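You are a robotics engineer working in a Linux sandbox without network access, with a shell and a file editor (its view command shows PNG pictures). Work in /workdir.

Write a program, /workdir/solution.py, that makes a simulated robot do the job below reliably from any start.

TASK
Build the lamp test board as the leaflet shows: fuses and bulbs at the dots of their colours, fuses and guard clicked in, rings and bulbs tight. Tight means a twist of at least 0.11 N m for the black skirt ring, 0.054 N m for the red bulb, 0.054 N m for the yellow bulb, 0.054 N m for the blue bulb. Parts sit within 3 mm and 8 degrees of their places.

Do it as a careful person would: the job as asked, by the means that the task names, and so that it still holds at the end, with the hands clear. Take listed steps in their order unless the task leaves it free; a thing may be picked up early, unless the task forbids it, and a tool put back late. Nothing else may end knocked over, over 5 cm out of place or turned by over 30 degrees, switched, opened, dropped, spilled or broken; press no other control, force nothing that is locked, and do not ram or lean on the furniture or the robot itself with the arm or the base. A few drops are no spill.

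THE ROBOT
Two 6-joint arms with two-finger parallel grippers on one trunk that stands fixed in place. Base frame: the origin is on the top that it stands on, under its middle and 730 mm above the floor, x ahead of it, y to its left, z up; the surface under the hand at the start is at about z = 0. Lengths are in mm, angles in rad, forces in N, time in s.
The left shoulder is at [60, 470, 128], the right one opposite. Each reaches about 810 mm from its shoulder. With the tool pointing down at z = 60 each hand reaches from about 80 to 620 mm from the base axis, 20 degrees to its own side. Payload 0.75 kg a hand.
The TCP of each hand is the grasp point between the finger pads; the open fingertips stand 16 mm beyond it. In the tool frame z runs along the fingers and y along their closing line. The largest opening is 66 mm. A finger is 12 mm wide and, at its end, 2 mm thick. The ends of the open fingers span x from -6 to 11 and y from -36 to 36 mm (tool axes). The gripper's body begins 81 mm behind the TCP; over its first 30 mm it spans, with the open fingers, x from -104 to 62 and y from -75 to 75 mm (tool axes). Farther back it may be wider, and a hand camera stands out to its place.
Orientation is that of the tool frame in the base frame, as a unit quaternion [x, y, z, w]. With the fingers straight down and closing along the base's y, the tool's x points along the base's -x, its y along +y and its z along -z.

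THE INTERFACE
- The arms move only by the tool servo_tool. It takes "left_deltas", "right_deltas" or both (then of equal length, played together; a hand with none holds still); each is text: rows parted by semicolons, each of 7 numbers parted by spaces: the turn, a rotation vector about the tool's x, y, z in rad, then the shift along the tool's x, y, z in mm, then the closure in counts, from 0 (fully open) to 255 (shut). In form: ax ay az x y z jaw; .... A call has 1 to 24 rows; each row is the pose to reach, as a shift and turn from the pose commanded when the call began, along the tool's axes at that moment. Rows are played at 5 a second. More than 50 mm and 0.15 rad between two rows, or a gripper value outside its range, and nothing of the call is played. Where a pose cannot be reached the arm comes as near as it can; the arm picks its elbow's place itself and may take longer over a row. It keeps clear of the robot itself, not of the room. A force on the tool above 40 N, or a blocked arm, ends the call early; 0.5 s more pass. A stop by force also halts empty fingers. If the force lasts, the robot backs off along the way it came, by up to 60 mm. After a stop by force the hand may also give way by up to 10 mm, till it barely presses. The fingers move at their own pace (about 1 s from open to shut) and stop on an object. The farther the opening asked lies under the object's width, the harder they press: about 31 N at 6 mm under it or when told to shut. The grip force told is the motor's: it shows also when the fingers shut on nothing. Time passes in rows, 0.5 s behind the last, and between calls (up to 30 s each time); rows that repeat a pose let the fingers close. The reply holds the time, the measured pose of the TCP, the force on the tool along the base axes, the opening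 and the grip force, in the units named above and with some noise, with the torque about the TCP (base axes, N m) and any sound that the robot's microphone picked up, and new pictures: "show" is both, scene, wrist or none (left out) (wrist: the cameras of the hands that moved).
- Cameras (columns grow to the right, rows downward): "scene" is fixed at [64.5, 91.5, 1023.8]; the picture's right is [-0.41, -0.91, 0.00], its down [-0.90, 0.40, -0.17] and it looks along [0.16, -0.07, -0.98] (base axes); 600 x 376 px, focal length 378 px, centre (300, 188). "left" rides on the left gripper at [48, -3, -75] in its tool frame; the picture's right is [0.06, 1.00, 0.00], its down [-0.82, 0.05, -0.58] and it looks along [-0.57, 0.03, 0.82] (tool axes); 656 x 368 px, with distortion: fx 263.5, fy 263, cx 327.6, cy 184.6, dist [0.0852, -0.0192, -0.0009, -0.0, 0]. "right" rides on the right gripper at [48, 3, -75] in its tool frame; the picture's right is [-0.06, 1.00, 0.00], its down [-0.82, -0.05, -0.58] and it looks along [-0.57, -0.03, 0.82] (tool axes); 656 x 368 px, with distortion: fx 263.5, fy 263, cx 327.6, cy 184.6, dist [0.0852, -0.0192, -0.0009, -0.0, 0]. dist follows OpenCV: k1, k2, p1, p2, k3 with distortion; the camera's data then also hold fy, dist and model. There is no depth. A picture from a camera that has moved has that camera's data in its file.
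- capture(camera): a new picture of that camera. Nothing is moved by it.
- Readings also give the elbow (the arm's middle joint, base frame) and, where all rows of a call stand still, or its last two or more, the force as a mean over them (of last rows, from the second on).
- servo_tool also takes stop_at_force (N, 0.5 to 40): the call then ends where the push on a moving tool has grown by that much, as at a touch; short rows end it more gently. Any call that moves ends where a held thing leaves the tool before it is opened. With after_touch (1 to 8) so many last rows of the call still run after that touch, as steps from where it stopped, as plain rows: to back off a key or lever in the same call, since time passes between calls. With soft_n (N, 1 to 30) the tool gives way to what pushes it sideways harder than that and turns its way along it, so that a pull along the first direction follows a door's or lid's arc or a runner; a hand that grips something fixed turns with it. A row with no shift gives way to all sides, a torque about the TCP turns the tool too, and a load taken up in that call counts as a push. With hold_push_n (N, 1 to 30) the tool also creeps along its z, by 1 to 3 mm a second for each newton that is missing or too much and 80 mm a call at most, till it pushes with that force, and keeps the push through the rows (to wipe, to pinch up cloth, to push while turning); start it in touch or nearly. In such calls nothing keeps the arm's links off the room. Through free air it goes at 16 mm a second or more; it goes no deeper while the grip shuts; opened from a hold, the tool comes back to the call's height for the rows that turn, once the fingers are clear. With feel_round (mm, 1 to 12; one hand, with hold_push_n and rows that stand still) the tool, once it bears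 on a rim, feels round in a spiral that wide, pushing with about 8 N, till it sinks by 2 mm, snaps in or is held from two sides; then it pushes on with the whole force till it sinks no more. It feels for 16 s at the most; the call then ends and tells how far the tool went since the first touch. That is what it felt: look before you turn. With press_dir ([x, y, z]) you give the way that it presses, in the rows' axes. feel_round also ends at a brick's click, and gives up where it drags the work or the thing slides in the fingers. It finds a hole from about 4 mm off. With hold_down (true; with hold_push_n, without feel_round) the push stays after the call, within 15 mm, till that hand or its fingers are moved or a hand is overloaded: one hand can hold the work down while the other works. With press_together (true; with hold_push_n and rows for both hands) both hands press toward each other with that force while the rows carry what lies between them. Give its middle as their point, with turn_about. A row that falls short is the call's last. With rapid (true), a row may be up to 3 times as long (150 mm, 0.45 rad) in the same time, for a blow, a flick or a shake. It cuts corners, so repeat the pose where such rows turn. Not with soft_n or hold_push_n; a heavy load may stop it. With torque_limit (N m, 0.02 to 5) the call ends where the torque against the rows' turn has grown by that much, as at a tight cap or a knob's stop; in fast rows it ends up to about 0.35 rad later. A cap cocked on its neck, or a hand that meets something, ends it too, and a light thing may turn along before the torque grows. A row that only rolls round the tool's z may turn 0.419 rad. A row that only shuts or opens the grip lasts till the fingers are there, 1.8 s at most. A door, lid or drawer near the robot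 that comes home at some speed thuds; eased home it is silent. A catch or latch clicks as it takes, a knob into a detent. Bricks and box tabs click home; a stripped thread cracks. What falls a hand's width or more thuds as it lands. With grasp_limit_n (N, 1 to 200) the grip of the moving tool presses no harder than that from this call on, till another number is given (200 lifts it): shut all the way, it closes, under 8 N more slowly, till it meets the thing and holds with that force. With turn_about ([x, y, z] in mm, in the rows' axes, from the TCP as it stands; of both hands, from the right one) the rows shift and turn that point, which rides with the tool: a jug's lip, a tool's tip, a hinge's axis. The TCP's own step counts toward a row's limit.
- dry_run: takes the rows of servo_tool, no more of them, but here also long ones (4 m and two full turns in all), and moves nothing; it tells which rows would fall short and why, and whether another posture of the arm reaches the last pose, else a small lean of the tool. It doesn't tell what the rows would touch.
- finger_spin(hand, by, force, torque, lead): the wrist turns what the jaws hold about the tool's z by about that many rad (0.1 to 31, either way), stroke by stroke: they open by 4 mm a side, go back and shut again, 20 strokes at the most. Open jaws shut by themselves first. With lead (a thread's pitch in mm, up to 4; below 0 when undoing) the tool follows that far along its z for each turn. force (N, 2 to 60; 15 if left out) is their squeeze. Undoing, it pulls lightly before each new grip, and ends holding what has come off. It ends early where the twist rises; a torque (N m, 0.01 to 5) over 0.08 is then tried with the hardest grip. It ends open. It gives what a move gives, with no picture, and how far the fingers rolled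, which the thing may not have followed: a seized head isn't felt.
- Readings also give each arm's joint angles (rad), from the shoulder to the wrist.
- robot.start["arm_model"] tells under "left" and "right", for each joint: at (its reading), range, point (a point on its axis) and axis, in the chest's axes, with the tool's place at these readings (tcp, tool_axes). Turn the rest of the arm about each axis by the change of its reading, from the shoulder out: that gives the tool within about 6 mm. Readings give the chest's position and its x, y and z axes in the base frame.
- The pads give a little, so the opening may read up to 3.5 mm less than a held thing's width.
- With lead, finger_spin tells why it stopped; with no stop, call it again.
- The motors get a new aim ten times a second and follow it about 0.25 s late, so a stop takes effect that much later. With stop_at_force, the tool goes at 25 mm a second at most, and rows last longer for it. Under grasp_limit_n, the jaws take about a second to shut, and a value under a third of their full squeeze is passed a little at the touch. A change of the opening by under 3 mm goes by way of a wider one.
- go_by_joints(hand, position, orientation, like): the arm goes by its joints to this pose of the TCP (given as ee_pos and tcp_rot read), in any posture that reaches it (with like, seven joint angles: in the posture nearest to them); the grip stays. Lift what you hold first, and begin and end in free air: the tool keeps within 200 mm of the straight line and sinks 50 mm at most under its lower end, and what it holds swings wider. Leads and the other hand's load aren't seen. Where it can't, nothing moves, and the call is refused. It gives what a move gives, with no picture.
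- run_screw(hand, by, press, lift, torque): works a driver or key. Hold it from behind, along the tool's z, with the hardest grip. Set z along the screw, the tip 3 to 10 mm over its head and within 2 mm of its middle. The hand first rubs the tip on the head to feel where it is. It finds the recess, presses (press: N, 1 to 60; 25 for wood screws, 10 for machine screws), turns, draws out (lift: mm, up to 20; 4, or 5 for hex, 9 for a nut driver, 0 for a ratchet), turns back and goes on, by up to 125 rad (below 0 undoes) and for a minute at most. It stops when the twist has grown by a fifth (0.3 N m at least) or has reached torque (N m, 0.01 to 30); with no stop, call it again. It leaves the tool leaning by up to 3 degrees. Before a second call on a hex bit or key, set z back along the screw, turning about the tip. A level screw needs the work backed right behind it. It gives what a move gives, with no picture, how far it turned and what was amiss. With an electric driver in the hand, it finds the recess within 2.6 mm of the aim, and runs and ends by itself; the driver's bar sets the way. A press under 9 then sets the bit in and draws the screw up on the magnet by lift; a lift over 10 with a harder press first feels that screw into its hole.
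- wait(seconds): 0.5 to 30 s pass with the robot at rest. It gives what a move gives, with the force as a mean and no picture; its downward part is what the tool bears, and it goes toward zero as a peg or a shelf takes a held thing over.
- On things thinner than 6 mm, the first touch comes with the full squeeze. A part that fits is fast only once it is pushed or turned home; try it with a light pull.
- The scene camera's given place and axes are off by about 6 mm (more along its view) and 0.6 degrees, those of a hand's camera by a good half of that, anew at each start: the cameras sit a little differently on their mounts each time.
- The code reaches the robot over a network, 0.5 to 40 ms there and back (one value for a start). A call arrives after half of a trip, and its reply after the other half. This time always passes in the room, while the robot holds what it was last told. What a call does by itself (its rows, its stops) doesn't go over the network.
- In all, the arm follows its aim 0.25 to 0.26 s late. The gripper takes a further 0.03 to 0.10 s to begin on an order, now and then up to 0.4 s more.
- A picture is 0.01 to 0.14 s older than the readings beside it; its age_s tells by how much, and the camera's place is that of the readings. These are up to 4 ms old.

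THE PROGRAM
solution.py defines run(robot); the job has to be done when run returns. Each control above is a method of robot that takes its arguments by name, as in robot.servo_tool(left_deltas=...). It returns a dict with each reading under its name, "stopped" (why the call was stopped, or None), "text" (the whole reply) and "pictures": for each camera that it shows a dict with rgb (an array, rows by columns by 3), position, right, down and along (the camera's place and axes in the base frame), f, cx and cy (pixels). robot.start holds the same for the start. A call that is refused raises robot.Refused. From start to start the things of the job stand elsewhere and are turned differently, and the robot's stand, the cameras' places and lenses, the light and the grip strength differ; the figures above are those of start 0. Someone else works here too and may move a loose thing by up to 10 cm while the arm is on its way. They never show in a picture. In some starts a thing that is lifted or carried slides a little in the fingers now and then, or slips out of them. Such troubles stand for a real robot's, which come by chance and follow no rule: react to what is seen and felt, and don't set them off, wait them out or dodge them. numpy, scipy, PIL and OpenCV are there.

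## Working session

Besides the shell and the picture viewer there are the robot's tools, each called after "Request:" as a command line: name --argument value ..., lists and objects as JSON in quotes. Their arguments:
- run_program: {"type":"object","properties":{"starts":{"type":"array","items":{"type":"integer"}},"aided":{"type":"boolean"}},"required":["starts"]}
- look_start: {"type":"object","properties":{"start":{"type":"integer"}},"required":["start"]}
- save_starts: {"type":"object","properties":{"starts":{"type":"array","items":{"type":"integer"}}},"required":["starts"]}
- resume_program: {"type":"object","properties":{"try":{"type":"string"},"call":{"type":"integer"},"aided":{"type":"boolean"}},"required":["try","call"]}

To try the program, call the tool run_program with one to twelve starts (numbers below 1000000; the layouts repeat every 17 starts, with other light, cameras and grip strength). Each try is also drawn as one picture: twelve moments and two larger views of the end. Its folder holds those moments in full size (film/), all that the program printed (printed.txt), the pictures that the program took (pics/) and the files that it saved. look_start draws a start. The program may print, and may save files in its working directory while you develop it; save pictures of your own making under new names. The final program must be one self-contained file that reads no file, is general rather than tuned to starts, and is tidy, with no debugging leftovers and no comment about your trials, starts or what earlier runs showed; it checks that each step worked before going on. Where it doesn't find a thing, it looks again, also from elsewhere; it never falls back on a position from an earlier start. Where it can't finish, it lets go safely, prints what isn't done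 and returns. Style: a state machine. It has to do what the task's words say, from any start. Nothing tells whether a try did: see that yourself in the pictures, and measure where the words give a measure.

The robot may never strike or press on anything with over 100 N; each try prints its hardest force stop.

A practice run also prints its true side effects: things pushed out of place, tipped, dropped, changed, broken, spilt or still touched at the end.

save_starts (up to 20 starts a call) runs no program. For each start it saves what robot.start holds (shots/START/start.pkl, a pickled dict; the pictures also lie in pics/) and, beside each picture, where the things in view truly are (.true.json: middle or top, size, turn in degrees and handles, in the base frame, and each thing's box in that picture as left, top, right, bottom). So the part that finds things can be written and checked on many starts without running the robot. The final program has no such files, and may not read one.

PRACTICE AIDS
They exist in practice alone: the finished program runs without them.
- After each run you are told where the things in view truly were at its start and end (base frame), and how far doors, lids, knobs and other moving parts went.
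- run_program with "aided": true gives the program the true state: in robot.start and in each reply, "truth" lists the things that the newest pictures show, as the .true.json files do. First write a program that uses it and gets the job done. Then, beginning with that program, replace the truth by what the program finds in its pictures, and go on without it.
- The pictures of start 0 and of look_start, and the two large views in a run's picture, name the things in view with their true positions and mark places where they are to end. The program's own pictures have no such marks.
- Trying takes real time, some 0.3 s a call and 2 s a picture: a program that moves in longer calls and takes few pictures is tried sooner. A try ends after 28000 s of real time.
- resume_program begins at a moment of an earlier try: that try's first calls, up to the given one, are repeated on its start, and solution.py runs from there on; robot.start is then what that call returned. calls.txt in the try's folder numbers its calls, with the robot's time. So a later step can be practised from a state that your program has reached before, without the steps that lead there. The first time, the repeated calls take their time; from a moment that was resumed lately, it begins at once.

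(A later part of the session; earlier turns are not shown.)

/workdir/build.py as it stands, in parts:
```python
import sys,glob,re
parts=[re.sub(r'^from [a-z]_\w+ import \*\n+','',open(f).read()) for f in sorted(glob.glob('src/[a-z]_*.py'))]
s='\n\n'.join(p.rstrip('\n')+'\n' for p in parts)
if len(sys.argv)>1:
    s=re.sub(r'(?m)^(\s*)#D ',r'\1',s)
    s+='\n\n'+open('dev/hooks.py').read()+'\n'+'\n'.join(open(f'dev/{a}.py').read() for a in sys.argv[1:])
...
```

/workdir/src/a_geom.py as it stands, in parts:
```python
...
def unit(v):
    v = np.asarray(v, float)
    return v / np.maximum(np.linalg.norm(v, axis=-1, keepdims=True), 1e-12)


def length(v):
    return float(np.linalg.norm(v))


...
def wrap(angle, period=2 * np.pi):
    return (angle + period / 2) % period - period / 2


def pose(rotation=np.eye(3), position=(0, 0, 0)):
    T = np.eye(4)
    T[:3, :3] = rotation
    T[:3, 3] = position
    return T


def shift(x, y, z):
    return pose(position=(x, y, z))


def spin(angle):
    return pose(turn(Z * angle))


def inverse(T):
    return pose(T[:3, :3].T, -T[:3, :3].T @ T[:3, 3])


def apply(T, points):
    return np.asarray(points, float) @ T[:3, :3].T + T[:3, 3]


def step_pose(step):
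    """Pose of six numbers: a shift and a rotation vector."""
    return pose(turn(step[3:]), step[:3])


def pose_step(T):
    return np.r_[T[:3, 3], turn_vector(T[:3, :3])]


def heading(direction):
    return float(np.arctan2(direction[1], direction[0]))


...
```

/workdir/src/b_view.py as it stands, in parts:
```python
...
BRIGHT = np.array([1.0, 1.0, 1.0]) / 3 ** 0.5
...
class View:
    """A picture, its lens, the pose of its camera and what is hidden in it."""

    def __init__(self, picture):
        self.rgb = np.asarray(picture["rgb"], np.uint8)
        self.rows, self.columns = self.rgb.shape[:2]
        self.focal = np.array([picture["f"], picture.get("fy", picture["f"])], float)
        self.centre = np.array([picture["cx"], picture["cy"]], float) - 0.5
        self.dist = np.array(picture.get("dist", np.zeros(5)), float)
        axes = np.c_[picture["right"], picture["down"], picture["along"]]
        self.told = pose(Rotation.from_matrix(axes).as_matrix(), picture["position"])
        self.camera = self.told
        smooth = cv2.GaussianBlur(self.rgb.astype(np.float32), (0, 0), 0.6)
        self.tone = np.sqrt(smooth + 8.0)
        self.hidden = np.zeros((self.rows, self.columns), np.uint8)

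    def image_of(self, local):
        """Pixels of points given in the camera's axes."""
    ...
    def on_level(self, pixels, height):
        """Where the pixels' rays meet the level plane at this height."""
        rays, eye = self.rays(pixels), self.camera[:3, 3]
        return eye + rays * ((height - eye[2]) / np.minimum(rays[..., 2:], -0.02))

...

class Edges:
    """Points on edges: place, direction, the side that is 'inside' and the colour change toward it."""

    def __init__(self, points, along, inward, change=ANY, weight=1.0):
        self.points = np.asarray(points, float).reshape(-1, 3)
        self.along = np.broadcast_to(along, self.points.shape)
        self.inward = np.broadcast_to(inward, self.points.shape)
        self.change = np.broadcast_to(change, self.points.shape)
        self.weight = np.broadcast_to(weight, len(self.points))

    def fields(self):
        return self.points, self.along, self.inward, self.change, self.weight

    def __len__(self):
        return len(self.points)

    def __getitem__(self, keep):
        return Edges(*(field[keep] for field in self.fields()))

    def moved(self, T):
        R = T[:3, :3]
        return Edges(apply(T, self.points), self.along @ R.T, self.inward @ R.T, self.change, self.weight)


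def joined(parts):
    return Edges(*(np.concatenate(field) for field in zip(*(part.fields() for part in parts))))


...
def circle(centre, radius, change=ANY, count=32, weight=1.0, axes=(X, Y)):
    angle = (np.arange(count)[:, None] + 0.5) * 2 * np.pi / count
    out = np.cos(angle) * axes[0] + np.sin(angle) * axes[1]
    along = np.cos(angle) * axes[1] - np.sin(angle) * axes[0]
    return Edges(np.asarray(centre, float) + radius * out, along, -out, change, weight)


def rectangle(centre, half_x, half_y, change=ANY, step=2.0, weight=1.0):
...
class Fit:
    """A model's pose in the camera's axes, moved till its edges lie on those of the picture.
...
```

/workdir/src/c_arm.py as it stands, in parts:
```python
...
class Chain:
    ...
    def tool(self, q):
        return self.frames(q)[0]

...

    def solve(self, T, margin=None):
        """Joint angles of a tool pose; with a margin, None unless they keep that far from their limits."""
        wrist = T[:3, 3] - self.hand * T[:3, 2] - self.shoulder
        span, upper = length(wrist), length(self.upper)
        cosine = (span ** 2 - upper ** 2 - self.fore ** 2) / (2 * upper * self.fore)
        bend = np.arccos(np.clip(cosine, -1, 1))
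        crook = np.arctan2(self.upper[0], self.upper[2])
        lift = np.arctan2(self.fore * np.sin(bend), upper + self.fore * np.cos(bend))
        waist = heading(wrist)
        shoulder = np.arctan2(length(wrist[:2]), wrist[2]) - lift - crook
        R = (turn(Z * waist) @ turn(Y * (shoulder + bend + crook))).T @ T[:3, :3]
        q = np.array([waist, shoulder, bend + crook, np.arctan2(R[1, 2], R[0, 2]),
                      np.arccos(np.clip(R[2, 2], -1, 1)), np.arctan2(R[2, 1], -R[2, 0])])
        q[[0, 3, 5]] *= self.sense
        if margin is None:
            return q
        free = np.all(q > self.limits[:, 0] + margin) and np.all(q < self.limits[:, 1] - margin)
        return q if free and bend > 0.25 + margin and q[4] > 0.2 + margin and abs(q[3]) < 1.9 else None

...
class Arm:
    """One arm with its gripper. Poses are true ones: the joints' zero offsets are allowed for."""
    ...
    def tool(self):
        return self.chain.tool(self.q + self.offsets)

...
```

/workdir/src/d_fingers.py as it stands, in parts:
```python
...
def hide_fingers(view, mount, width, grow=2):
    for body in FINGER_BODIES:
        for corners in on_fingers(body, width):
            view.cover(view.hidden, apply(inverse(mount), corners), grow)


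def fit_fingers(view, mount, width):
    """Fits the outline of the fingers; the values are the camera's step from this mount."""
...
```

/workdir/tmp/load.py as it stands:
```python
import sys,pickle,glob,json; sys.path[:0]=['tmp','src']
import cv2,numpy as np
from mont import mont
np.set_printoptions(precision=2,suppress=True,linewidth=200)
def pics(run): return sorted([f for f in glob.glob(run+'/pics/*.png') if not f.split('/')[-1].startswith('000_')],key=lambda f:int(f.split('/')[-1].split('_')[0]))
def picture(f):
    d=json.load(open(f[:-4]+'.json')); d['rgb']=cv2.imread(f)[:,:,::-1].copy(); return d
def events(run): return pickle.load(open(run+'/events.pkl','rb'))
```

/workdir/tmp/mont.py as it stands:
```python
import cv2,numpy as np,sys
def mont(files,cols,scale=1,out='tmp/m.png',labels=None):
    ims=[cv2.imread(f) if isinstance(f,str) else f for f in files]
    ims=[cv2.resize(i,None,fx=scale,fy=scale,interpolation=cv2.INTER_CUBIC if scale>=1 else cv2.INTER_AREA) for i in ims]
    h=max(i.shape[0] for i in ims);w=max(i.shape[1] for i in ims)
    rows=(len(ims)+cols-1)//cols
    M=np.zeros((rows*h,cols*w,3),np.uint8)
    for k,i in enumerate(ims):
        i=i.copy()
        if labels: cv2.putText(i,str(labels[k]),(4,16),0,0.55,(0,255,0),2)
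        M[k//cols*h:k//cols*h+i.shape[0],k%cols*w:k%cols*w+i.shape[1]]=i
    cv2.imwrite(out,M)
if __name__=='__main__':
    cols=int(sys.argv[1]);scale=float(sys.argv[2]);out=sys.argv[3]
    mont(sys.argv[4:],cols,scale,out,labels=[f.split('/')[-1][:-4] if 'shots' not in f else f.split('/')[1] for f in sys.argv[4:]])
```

View /workdir/tmp/a.png

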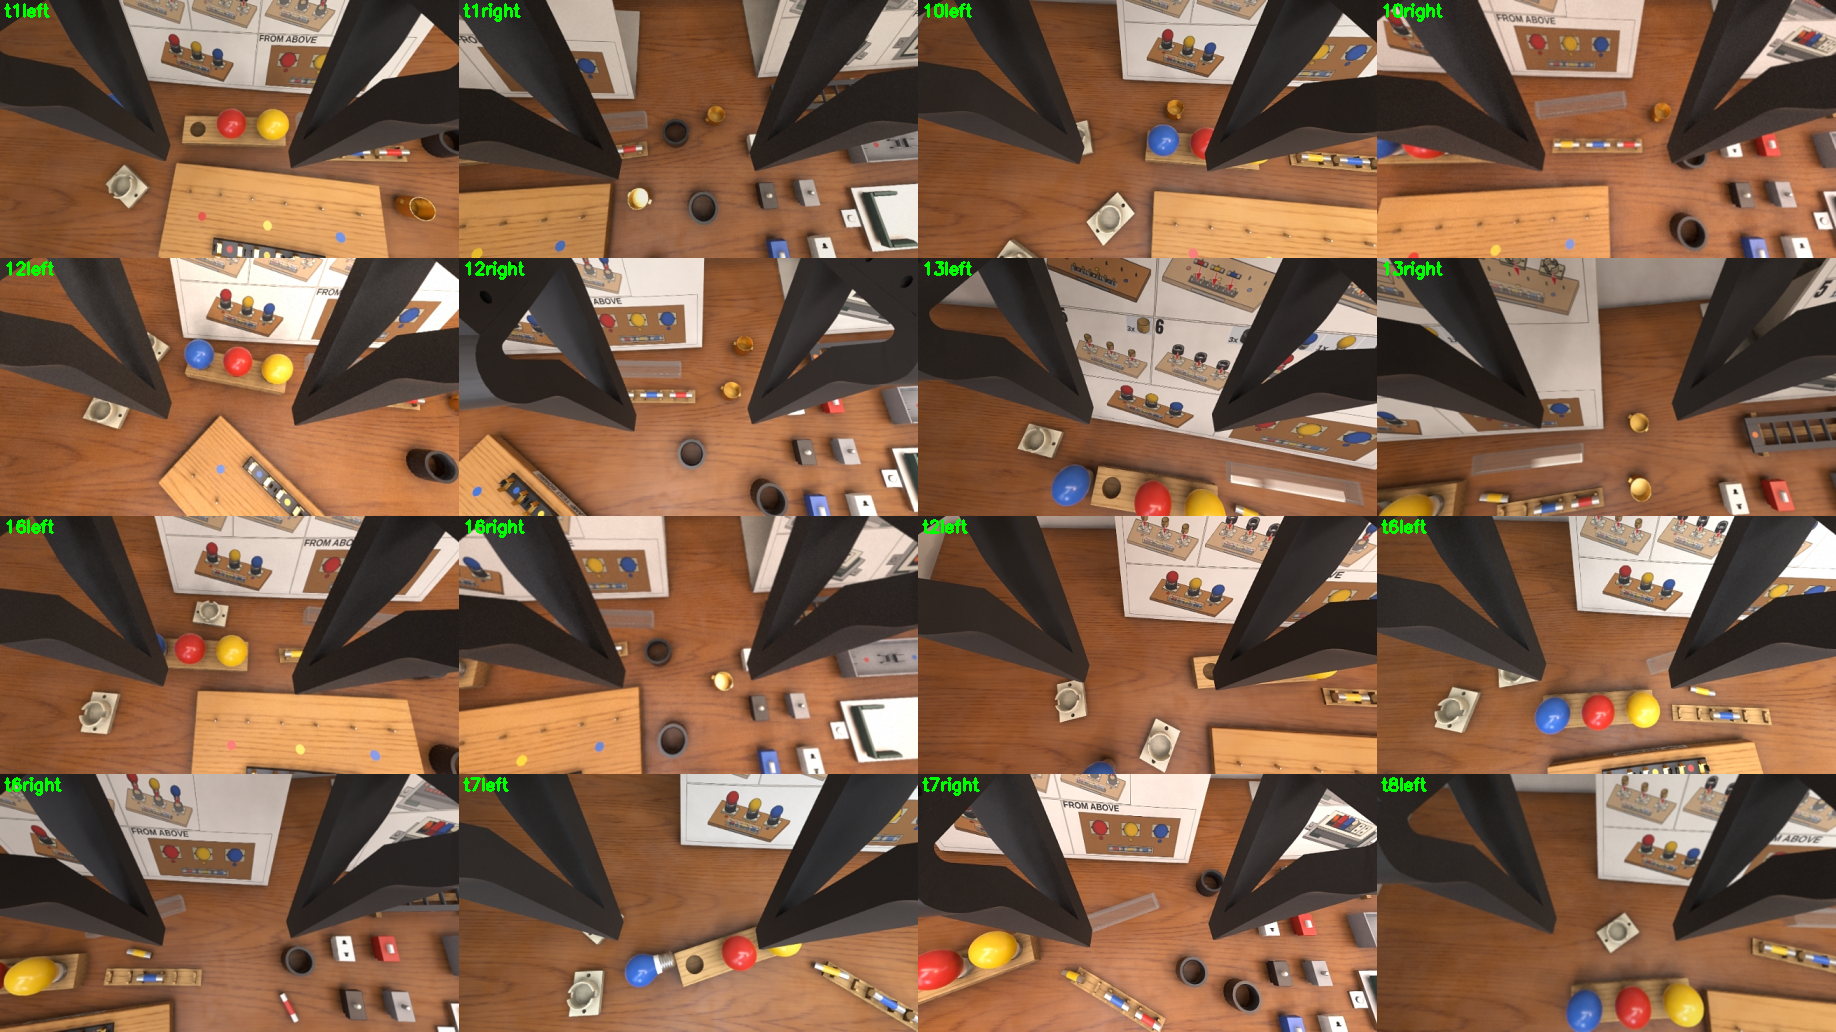

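```bash
cd /workdir && cat > src/e_board.py <<'E'
from d_fingers import *

# ---------------------------------------------------------------- the wooden base

# The base's axes: x from the red dot to the blue one, y from the fuses to the lamps, z up from the table.
COLOURS = ("red", "yellow", "blue")
BOARD_HALF, BOARD_TOP = (150.0, 65.0), 18.0
BLOCK_HALF, BLOCK_TOP = (73.6, 9.9), 22.7
LAMP_STEP, LAMP_Y, DOT_Y = 95.0, 24.0, -8.0
FUSE_STEP, FUSE_Y = 50.0, -42.0
ON_WOOD = {"red": unit([0.1, -1, -0.3]), "yellow": unit([0.3, 0.8, -0.6]), "blue": unit([-0.8, 0, 0.8])}
ON_BLACK = {"red": X, "yellow": unit([1, 0.8, 0]), "blue": unit([0, 0.4, 1])}


def lamp_dot(index):
    return np.array([(index - 1) * LAMP_STEP, DOT_Y, BOARD_TOP + 0.1])


def fuse_dot(index):
    return np.array([(index - 1) * FUSE_STEP, FUSE_Y, BLOCK_TOP + 0.1])


BOARD_EDGES = joined([rectangle([0, -0.3, BOARD_TOP], 149.05, 64.35, unit([0.5, 1, 0]), 4.0, 0.4)]
                     + [circle(lamp_dot(i), 5.94, ON_WOOD[colour], 24) for i, colour in enumerate(COLOURS)])
FUSE_DOT_EDGES = joined([circle(fuse_dot(i), 4.06, ON_BLACK[colour], 16) for i, colour in enumerate(COLOURS)])
BLOCK_EDGES = rectangle([0, FUSE_Y, BLOCK_TOP], *BLOCK_HALF, -BRIGHT, 3.0, 0.7)


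def board_edges(eye):
    far_side = ((eye - BLOCK_EDGES.points) * BLOCK_EDGES.inward).sum(1) > -8
    return joined([BOARD_EDGES, FUSE_DOT_EDGES, BLOCK_EDGES[far_side]])


def fit_board(view, board, spread, reaches, hidden=None, pivot=(0, 0, BOARD_TOP)):
    """Fits the base near this pose; the values are a step about the pivot, in the base's axes."""
    local, back = inverse(view.camera) @ board @ shift(*pivot), inverse(shift(*pivot))
    return Fit(view, board_edges, lambda values: local @ step_pose(values) @ back, spread, reaches, hidden)


def find_board(view, hidden_for=lambda board: None):
    """Searches a picture for the base by pairs of its dots; gives the best fit or None."""
    dots = [(i, view.on_level(blob.centre, BOARD_TOP + 2))
            for i, colour in enumerate(COLOURS) for blob in view.blobs(view.painted(colour))
            if blob.oval > 0.93 and 5 < blob.size_at(BOARD_TOP) < 17]
    best = None
    for (i, first), (j, second) in itertools.combinations(dots, 2):
        for dot in (lamp_dot, fuse_dot):
            if i == j or not 0.78 < length(second - first) / length(dot(j) - dot(i)) < 1.25:
                continue
            middle, eye = (first + second) / 2, view.camera[:3, 3]
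            middle = eye + (middle - eye) * length(dot(j) - dot(i)) / length(second - first)
            pivot = (dot(i) + dot(j)) / 2
            board = shift(*middle) @ spin(heading(second - first)) @ shift(*-pivot)
            fit = fit_board(view, board, [8, 8, 15, 0.08, 0.08, 0.05], (12, 8, 4, 2.5), hidden_for(board), pivot)
            if fit.support > 0.65 and fit.share > 0.3 and (best is None or fit.support > best.support):
                best = fit
            if best is not None and best.support > 0.85:
                return best
    return best


class Sighting:
    """The base as one hand's camera saw it, with the arm's motor angles."""

    SPREAD = np.array([20, 20, 20, 0.1, 0.1, 0.1])
    UNMODELLED = np.array([0.3, 0.3, 0.3, 0.002, 0.002, 0.002])

    def __init__(self, arm, view, fit):
        fit = Fit(view, board_edges, lambda values, local=fit.local: local @ step_pose(values), self.SPREAD, (2.5,))
        self.arm, self.q, self.local = arm, view.q, fit.local
        self.weight = np.linalg.cholesky(np.linalg.inv(fit.covariance + np.diag(self.UNMODELLED ** 2))).T


def calibrate(arms, sightings, finger_fits):
    """Sets the joints' zero offsets and the cameras' mounts so that all sightings agree; gives the base's pose."""
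    last = sightings[-1]
    guess = last.arm.camera_at(last.q) @ last.local
    finger_weights = [np.linalg.cholesky(np.linalg.inv(fit.covariance)).T for fit in finger_fits]

    def adopt(values):
        for arm, own in zip(arms, values[3:].reshape(2, 12)):
            arm.offsets, arm.mount = own[:6], arm.told_mount @ step_pose(own[6:])
        return shift(*values[:2], 0) @ spin(values[2])

    def misses(values):
        board, found = adopt(values), []
        for own, fit, weight in zip(values[3:].reshape(2, 12), finger_fits, finger_weights):
            found += [own[:6] / 0.04, weight @ (own[6:] - fit.values)]
        for seen in sightings:
            found.append(seen.weight @ pose_step(inverse(seen.arm.camera_at(seen.q) @ seen.local) @ board))
        return np.concatenate(found)

    start = np.concatenate([[*guess[:2, 3], heading(guess[:3, 0])]]
                           + [np.r_[arm.offsets, fit.values] for arm, fit in zip(arms, finger_fits)])
    start = least_squares(misses, start, x_scale="jac", max_nfev=8).x
    result = least_squares(misses, start, x_scale="jac", loss="cauchy", f_scale=3.0, max_nfev=12)
    #D log('calibration', len(sightings), np.sqrt(np.mean(result.fun ** 2)), np.abs(result.fun).max(), result.x[:3], *[np.r_[o[:6] * 1000, o[6:9], o[9:] * 1000].round(1) for o in result.x[3:].reshape(2, 12)])
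    return adopt(result.x)
E
python3 - <<'E'
import re
s=open('/workdir/src/a_geom.py').read()
s=s.replace("import cv2\nimport numpy as np\n","import itertools\n\nimport cv2\nimport numpy as np\nfrom scipy.optimize import least_squares\n")
open('/workdir/src/a_geom.py','w').write(s)
s=open('/workdir/src/b_view.py').read()
s=s.replace('''    def __init__(self, picture):
        self.rgb''','''    def __init__(self, picture, q=None):
        self.q = q
        self.rgb''')
s=s.replace('''        self.hidden = np.zeros((self.rows, self.columns), np.uint8)
''','''        self.hue, self.saturation, self.value = cv2.split(cv2.cvtColor(smooth, cv2.COLOR_RGB2HSV))
        self.hidden = np.zeros((self.rows, self.columns), np.uint8)
''')
s=s.replace('''

class Edges:''','''
    def painted(self, colour):
        """The pixels of a red, yellow or blue paint."""
        middle, span, least = {"red": (-4, 13, 0.35), "yellow": (52, 14, 0.4), "blue": (225, 25, 0.2)}[colour]
        return (np.abs(wrap(self.hue - middle, 360)) < span) & (self.saturation > least) & (self.value > 55)

    def blobs(self, mask, least=12):
        count, labels, boxes, _ = cv2.connectedComponentsWithStats((mask & (self.hidden == 0)).astype(np.uint8))
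        return [Blob(self, np.argwhere(labels[v:v + high, u:u + wide] == label)[:, ::-1] + (u, v))
                for label, (u, v, wide, high, area) in enumerate(boxes) if label and area >= least]


class Blob:
    """A connected patch of pixels."""

    def __init__(self, view, pixels):
        self.view, self.pixels, self.centre = view, pixels, pixels.mean(0)
        self.oval = len(pixels) / (4 * np.pi * np.sqrt(np.linalg.det(np.cov(pixels.T, bias=True) + np.eye(2) / 12)))

    def size_at(self, height):
        """The diameter of a level disc at this height that would look as large."""
        here, right, below = self.view.on_level(self.centre + [(0, 0), (1, 0), (0, 1)], height)
        return np.sqrt(4 / np.pi * len(self.pixels) * length(np.cross(right - here, below - here)))


class Edges:''',1)
open('/workdir/src/b_view.py','w').write(s)
s=open('/workdir/src/c_arm.py').read()
s=s.replace('''    def solve(self, T, margin=None):
        """Motor angles of a true''','''    def camera_at(self, q):
        return self.chain.tool(q + self.offsets) @ self.mount

    def solve(self, T, margin=None):
        """Motor angles of a true''')
open('/workdir/src/c_arm.py','w').write(s)
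E
cat > tmp/mk.py <<'E'
# builds tmp/sol.py (dev lines on) for offline use
import glob,re
parts=[re.sub(r'^from [a-z]_\w+ import \*\n+','',open(f).read()) for f in sorted(glob.glob('/workdir/src/[a-z]_*.py'))]
s='\n\n'.join(p.rstrip('\n')+'\n' for p in parts)
s=re.sub(r'(?m)^(\s*)#D ',r'\1',s)
s+='''
QUIET=[False]
def log(*a):
    if not QUIET[0]: print(*[f'{x:.2f}' if isinstance(x,(float,np.floating)) else x for x in a])
def event(*a,**k): pass
def truth_error(*a,**k): return ''
'''
open('/workdir/tmp/sol.py','w').write(s)
E
cat >> tmp/load.py <<'E'
import mk
from sol import *
import sol
class Fake:
    def __init__(s,run,E=None):
        E=E or events(run); s.start=dict(E[0]['start']); s.start['pictures']={n:picture(f'{run}/pics/000_{n}.png') for n in('left','right','scene')}
def draw(v,fits,sc=2,im=None,col=(0,255,0)):
    if im is None: im=cv2.resize(v.rgb[:,:,::-1],None,fx=sc,fy=sc,interpolation=cv2.INTER_CUBIC)
    for f in fits:
        P=apply(f.local,f.match.edges.points) if hasattr(f,'local') else f
        for u in (v.image_of(P)+0.5)*sc-0.5: cv2.circle(im,tuple(np.round(u).astype(int)),1 if sc>2 else 0,col,-1)
    return im
def outline(v,im,sc=2,mask=None):
    cs,_=cv2.findContours(cv2.resize(v.hidden if mask is None else mask,None,fx=sc,fy=sc,interpolation=0),cv2.RETR_LIST,1); cv2.drawContours(im,cs,-1,(255,255,0),1); return im
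E
cat > tmp/cal.py <<'E'
from load import *
import time
ims=[]
for run in sorted(glob.glob('runs/005_*')):
    P=pics(run);E=events(run); rb=Fake(run,E); arms=[Arm(rb,n) for n in('left','right')]
    S=[];FF=[];t0=time.time();s=''
    for a in arms:
        ff=[]
        for e in E:
            if e['kind']=='view' and e['arm']==a.name:
                v=View(picture(P[e['pic']-1]),e['q']); f=fit_fingers(v,a.told_mount,66); ff.append(f)
                a.mount=a.told_mount@step_pose(max(ff,key=lambda f:f.support).values); v.camera=a.camera_at(v.q); hide_fingers(v,a.mount,66)
                b=find_board(v); s+=f' {b.support:.2f}/{b.share:.1f}' if b else ' -'
                if b: S.append(Sighting(a,v,b))
                if len(ff)==3 and a.name=='right': ims.append(outline(v,draw(v,[f]+[b]*bool(b),1),1))
        if not ff: break
        FF.append(max(ff,key=lambda f:f.support)); print(np.array([f.support for f in ff]),FF[-1].values[:3],np.std([f.values[:3] for f in ff],0))
    print(run,s,round(time.time()-t0,1),[(t['centre'],t['yaw']) for e in E if e['kind']=='scene' for t in e['truth'] if 'base' in t['name']])
    if len(FF)==2 and S: calibrate(arms,S,FF)
mont(ims[:6],2,1,'tmp/a.png')
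E
rm -f tmp/a.png; python3 tmp/cal.py
```

```text
[1.   0.99 1.   1.   0.99] [-1.24 -1.26 -1.73] [0.06 0.02 0.02]
[0.96 0.97 1.   0.98 1.  ] [-0.7   3.48  4.91] [0.07 0.03 0.01]
runs/005_start1  - 1.00/0.6 0.94/0.7 0.96/0.7 - - - - 0.99/0.6 - 0.9 [([313.0, 111.0, 17.0], -92.0)]
calibration 4 0.35 0.84 [312.54 117.67  -1.6 ] [ -8.4   3.5   6.3 -33.5  26.1  10.5  -1.   -1.2  -1.7  -6.6   5.5   2.6] [  6.7  31.1 -12.5 -24.7 -17.9  11.9  -0.7   3.5   4.9   0.3  -6.8   0.6]
[1.   1.   0.97 0.98 1.  ] [-1.88 -0.18  0.2 ] [0.03 0.01 0.01]
[0.94 0.91 0.86 0.96 0.97] [0.14 0.97 0.64] [0.05 0.07 0.05]
runs/005_start10  - - - 0.94/0.9 - - 0.98/0.4 - 0.95/0.8 - 0.9 [([289.0, -15.0, 17.0], -90.0)]
calibration 3 0.50 1.75 [291.3  -19.59  -1.59] [ 28.6  20.6  -5.  -37.6 -46.9  -4.3  -1.9  -0.2   0.2  -3.7   4.3   3.1] [ -5.4   6.2   4.  -29.3  22.5 -11.1   0.1   0.9   0.7  -4.4  -0.1   2.8]
[1.   1.   0.96 0.94 1.  ] [ 0.27 -0.8  -0.06] [0.04 0.03 0.02]
[0.97 1.   0.9  0.98 0.95] [ 2.45  2.94 -9.51] [0.07 0.02 0.01]
runs/005_start12  - 0.99/0.5 1.00/0.8 0.97/0.7 - - 0.86/0.3 1.00/0.4 1.00/0.8 - 0.9 [([243.0, 89.0, 17.0], 51.0)]
calibration 6 0.63 1.93 [247.71  87.91   0.89] [ -6.   11.1 -16.   20.3  -6.1   9.6   0.4  -0.5  -0.1   6.   -2.8   6.9] [ -9.7   3.9  -8.1  15.6 -10.8 -21.9   2.4   2.9  -9.5  -7.9  -2.8   2.3]
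[1.   0.98 1.   0.97 0.97] [ 2.02  2.1  -1.9 ] [0.02 0.03 0.03]
[0.96 0.97 0.98 0.95 0.97] [ 1.21 -1.38  5.35] [0.04 0.01 0.01]
runs/005_start13  - - 1.00/0.4 0.95/1.0 0.96/0.4 - - 1.00/0.4 1.00/0.9 - 1.0 [([157.0, 62.0, 17.0], -96.0)]
calibration 5 0.70 3.03 [156.3   63.04  -1.68] [ 15.1   3.3  16.2 -36.5 -24.2  59.4   1.9   2.4  -1.9   0.5   1.8   0.3] [-11.6   1.8   2.8  43.8   0.6  44.3   1.2  -1.2   5.3  -4.5  -2.1  -1. ]
[1.   0.96 1.   0.99 1.  ] [0.04 3.89 2.66] [0.02 0.03 0.02]
[0.94 0.97 0.99 0.9  0.96] [-1.18  0.22 -0.15] [0.03 0.06 0.03]
runs/005_start16  - 1.00/0.5 0.97/0.6 0.92/0.7 - - 1.00/0.3 - 0.97/0.7 - 0.8 [([307.0, 59.0, 17.0], -87.0)]
calibration 5 0.47 1.75 [302.27  58.74  -1.53] [ 3.4  6.2  0.1  0.7 20.5 26.1  0.1  4.2  2.6  2.1 -0.  -1.3] [ 0.8  9.9 -3.4  1.1 24.3 25.5 -1.1  0.3 -0.2 -8.1 -1.3  4.5]
[1.   0.98 0.99 0.94 1.  ] [1.69 1.21 1.94] [0.05 0.03 0.01]
runs/005_start2  - - 0.98/0.6 0.99/0.7 - 0.4 [([255.0, -80.0, 17.0], -90.0)]
[1.   0.97 0.99 0.93 0.98] [-0.91  0.03  1.52] [0.02 0.04 0.01]
[0.96 1.   0.97 0.9  0.94] [-1.67  1.01 -0.08] [0.04 0.02 0.02]
runs/005_start6  - - 0.98/0.8 0.94/0.9 - - - 1.00/0.5 0.97/0.7 - 0.9 [([208.0, 84.0, 17.0], 95.0)]
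calibration 4 0.85 2.43 [202.81  86.25   1.67] [-18.8 -23.7  34.9  43.8  13.2 -84.9  -0.9  -0.    1.5  -5.4   7.9   1.7] [ -5.3   3.2   3.4  47.1  -1.7 -45.2  -1.7   1.1  -0.1   1.1  -0.6   1.5]
[1.   0.99 0.99 0.96 1.  ] [-0.34 -0.11  8.94] [0.01 0.01 0.01]
[0.94 0.98 0.98 0.98 0.99] [ 2.47  2.31 -4.37] [0.03 0.03 0.01]
runs/005_start7  - - - 0.97/0.8 0.98/0.6 - - - - - 0.8 [([103.0, 227.0, 17.0], -70.0)]
calibration 2 0.39 1.44 [ 94.57 225.07  -1.24] [  0.    2.7   9.5  38.2  14.5 -43.2  -0.3  -0.1   8.9  -0.7   4.7  -2.4] [-0.   0.   0.  -0.  -0.   0.   2.5  2.3 -4.4 -8.8 -6.7 -1.6]
[1.   1.   0.99 0.96 0.99] [ 3.14 -1.06 -3.46] [0.06 0.06 0.03]
runs/005_start8  - - 1.00/0.5 0.97/0.6 - 0.4 [([257.0, -131.0, 17.0], -90.0)]
```

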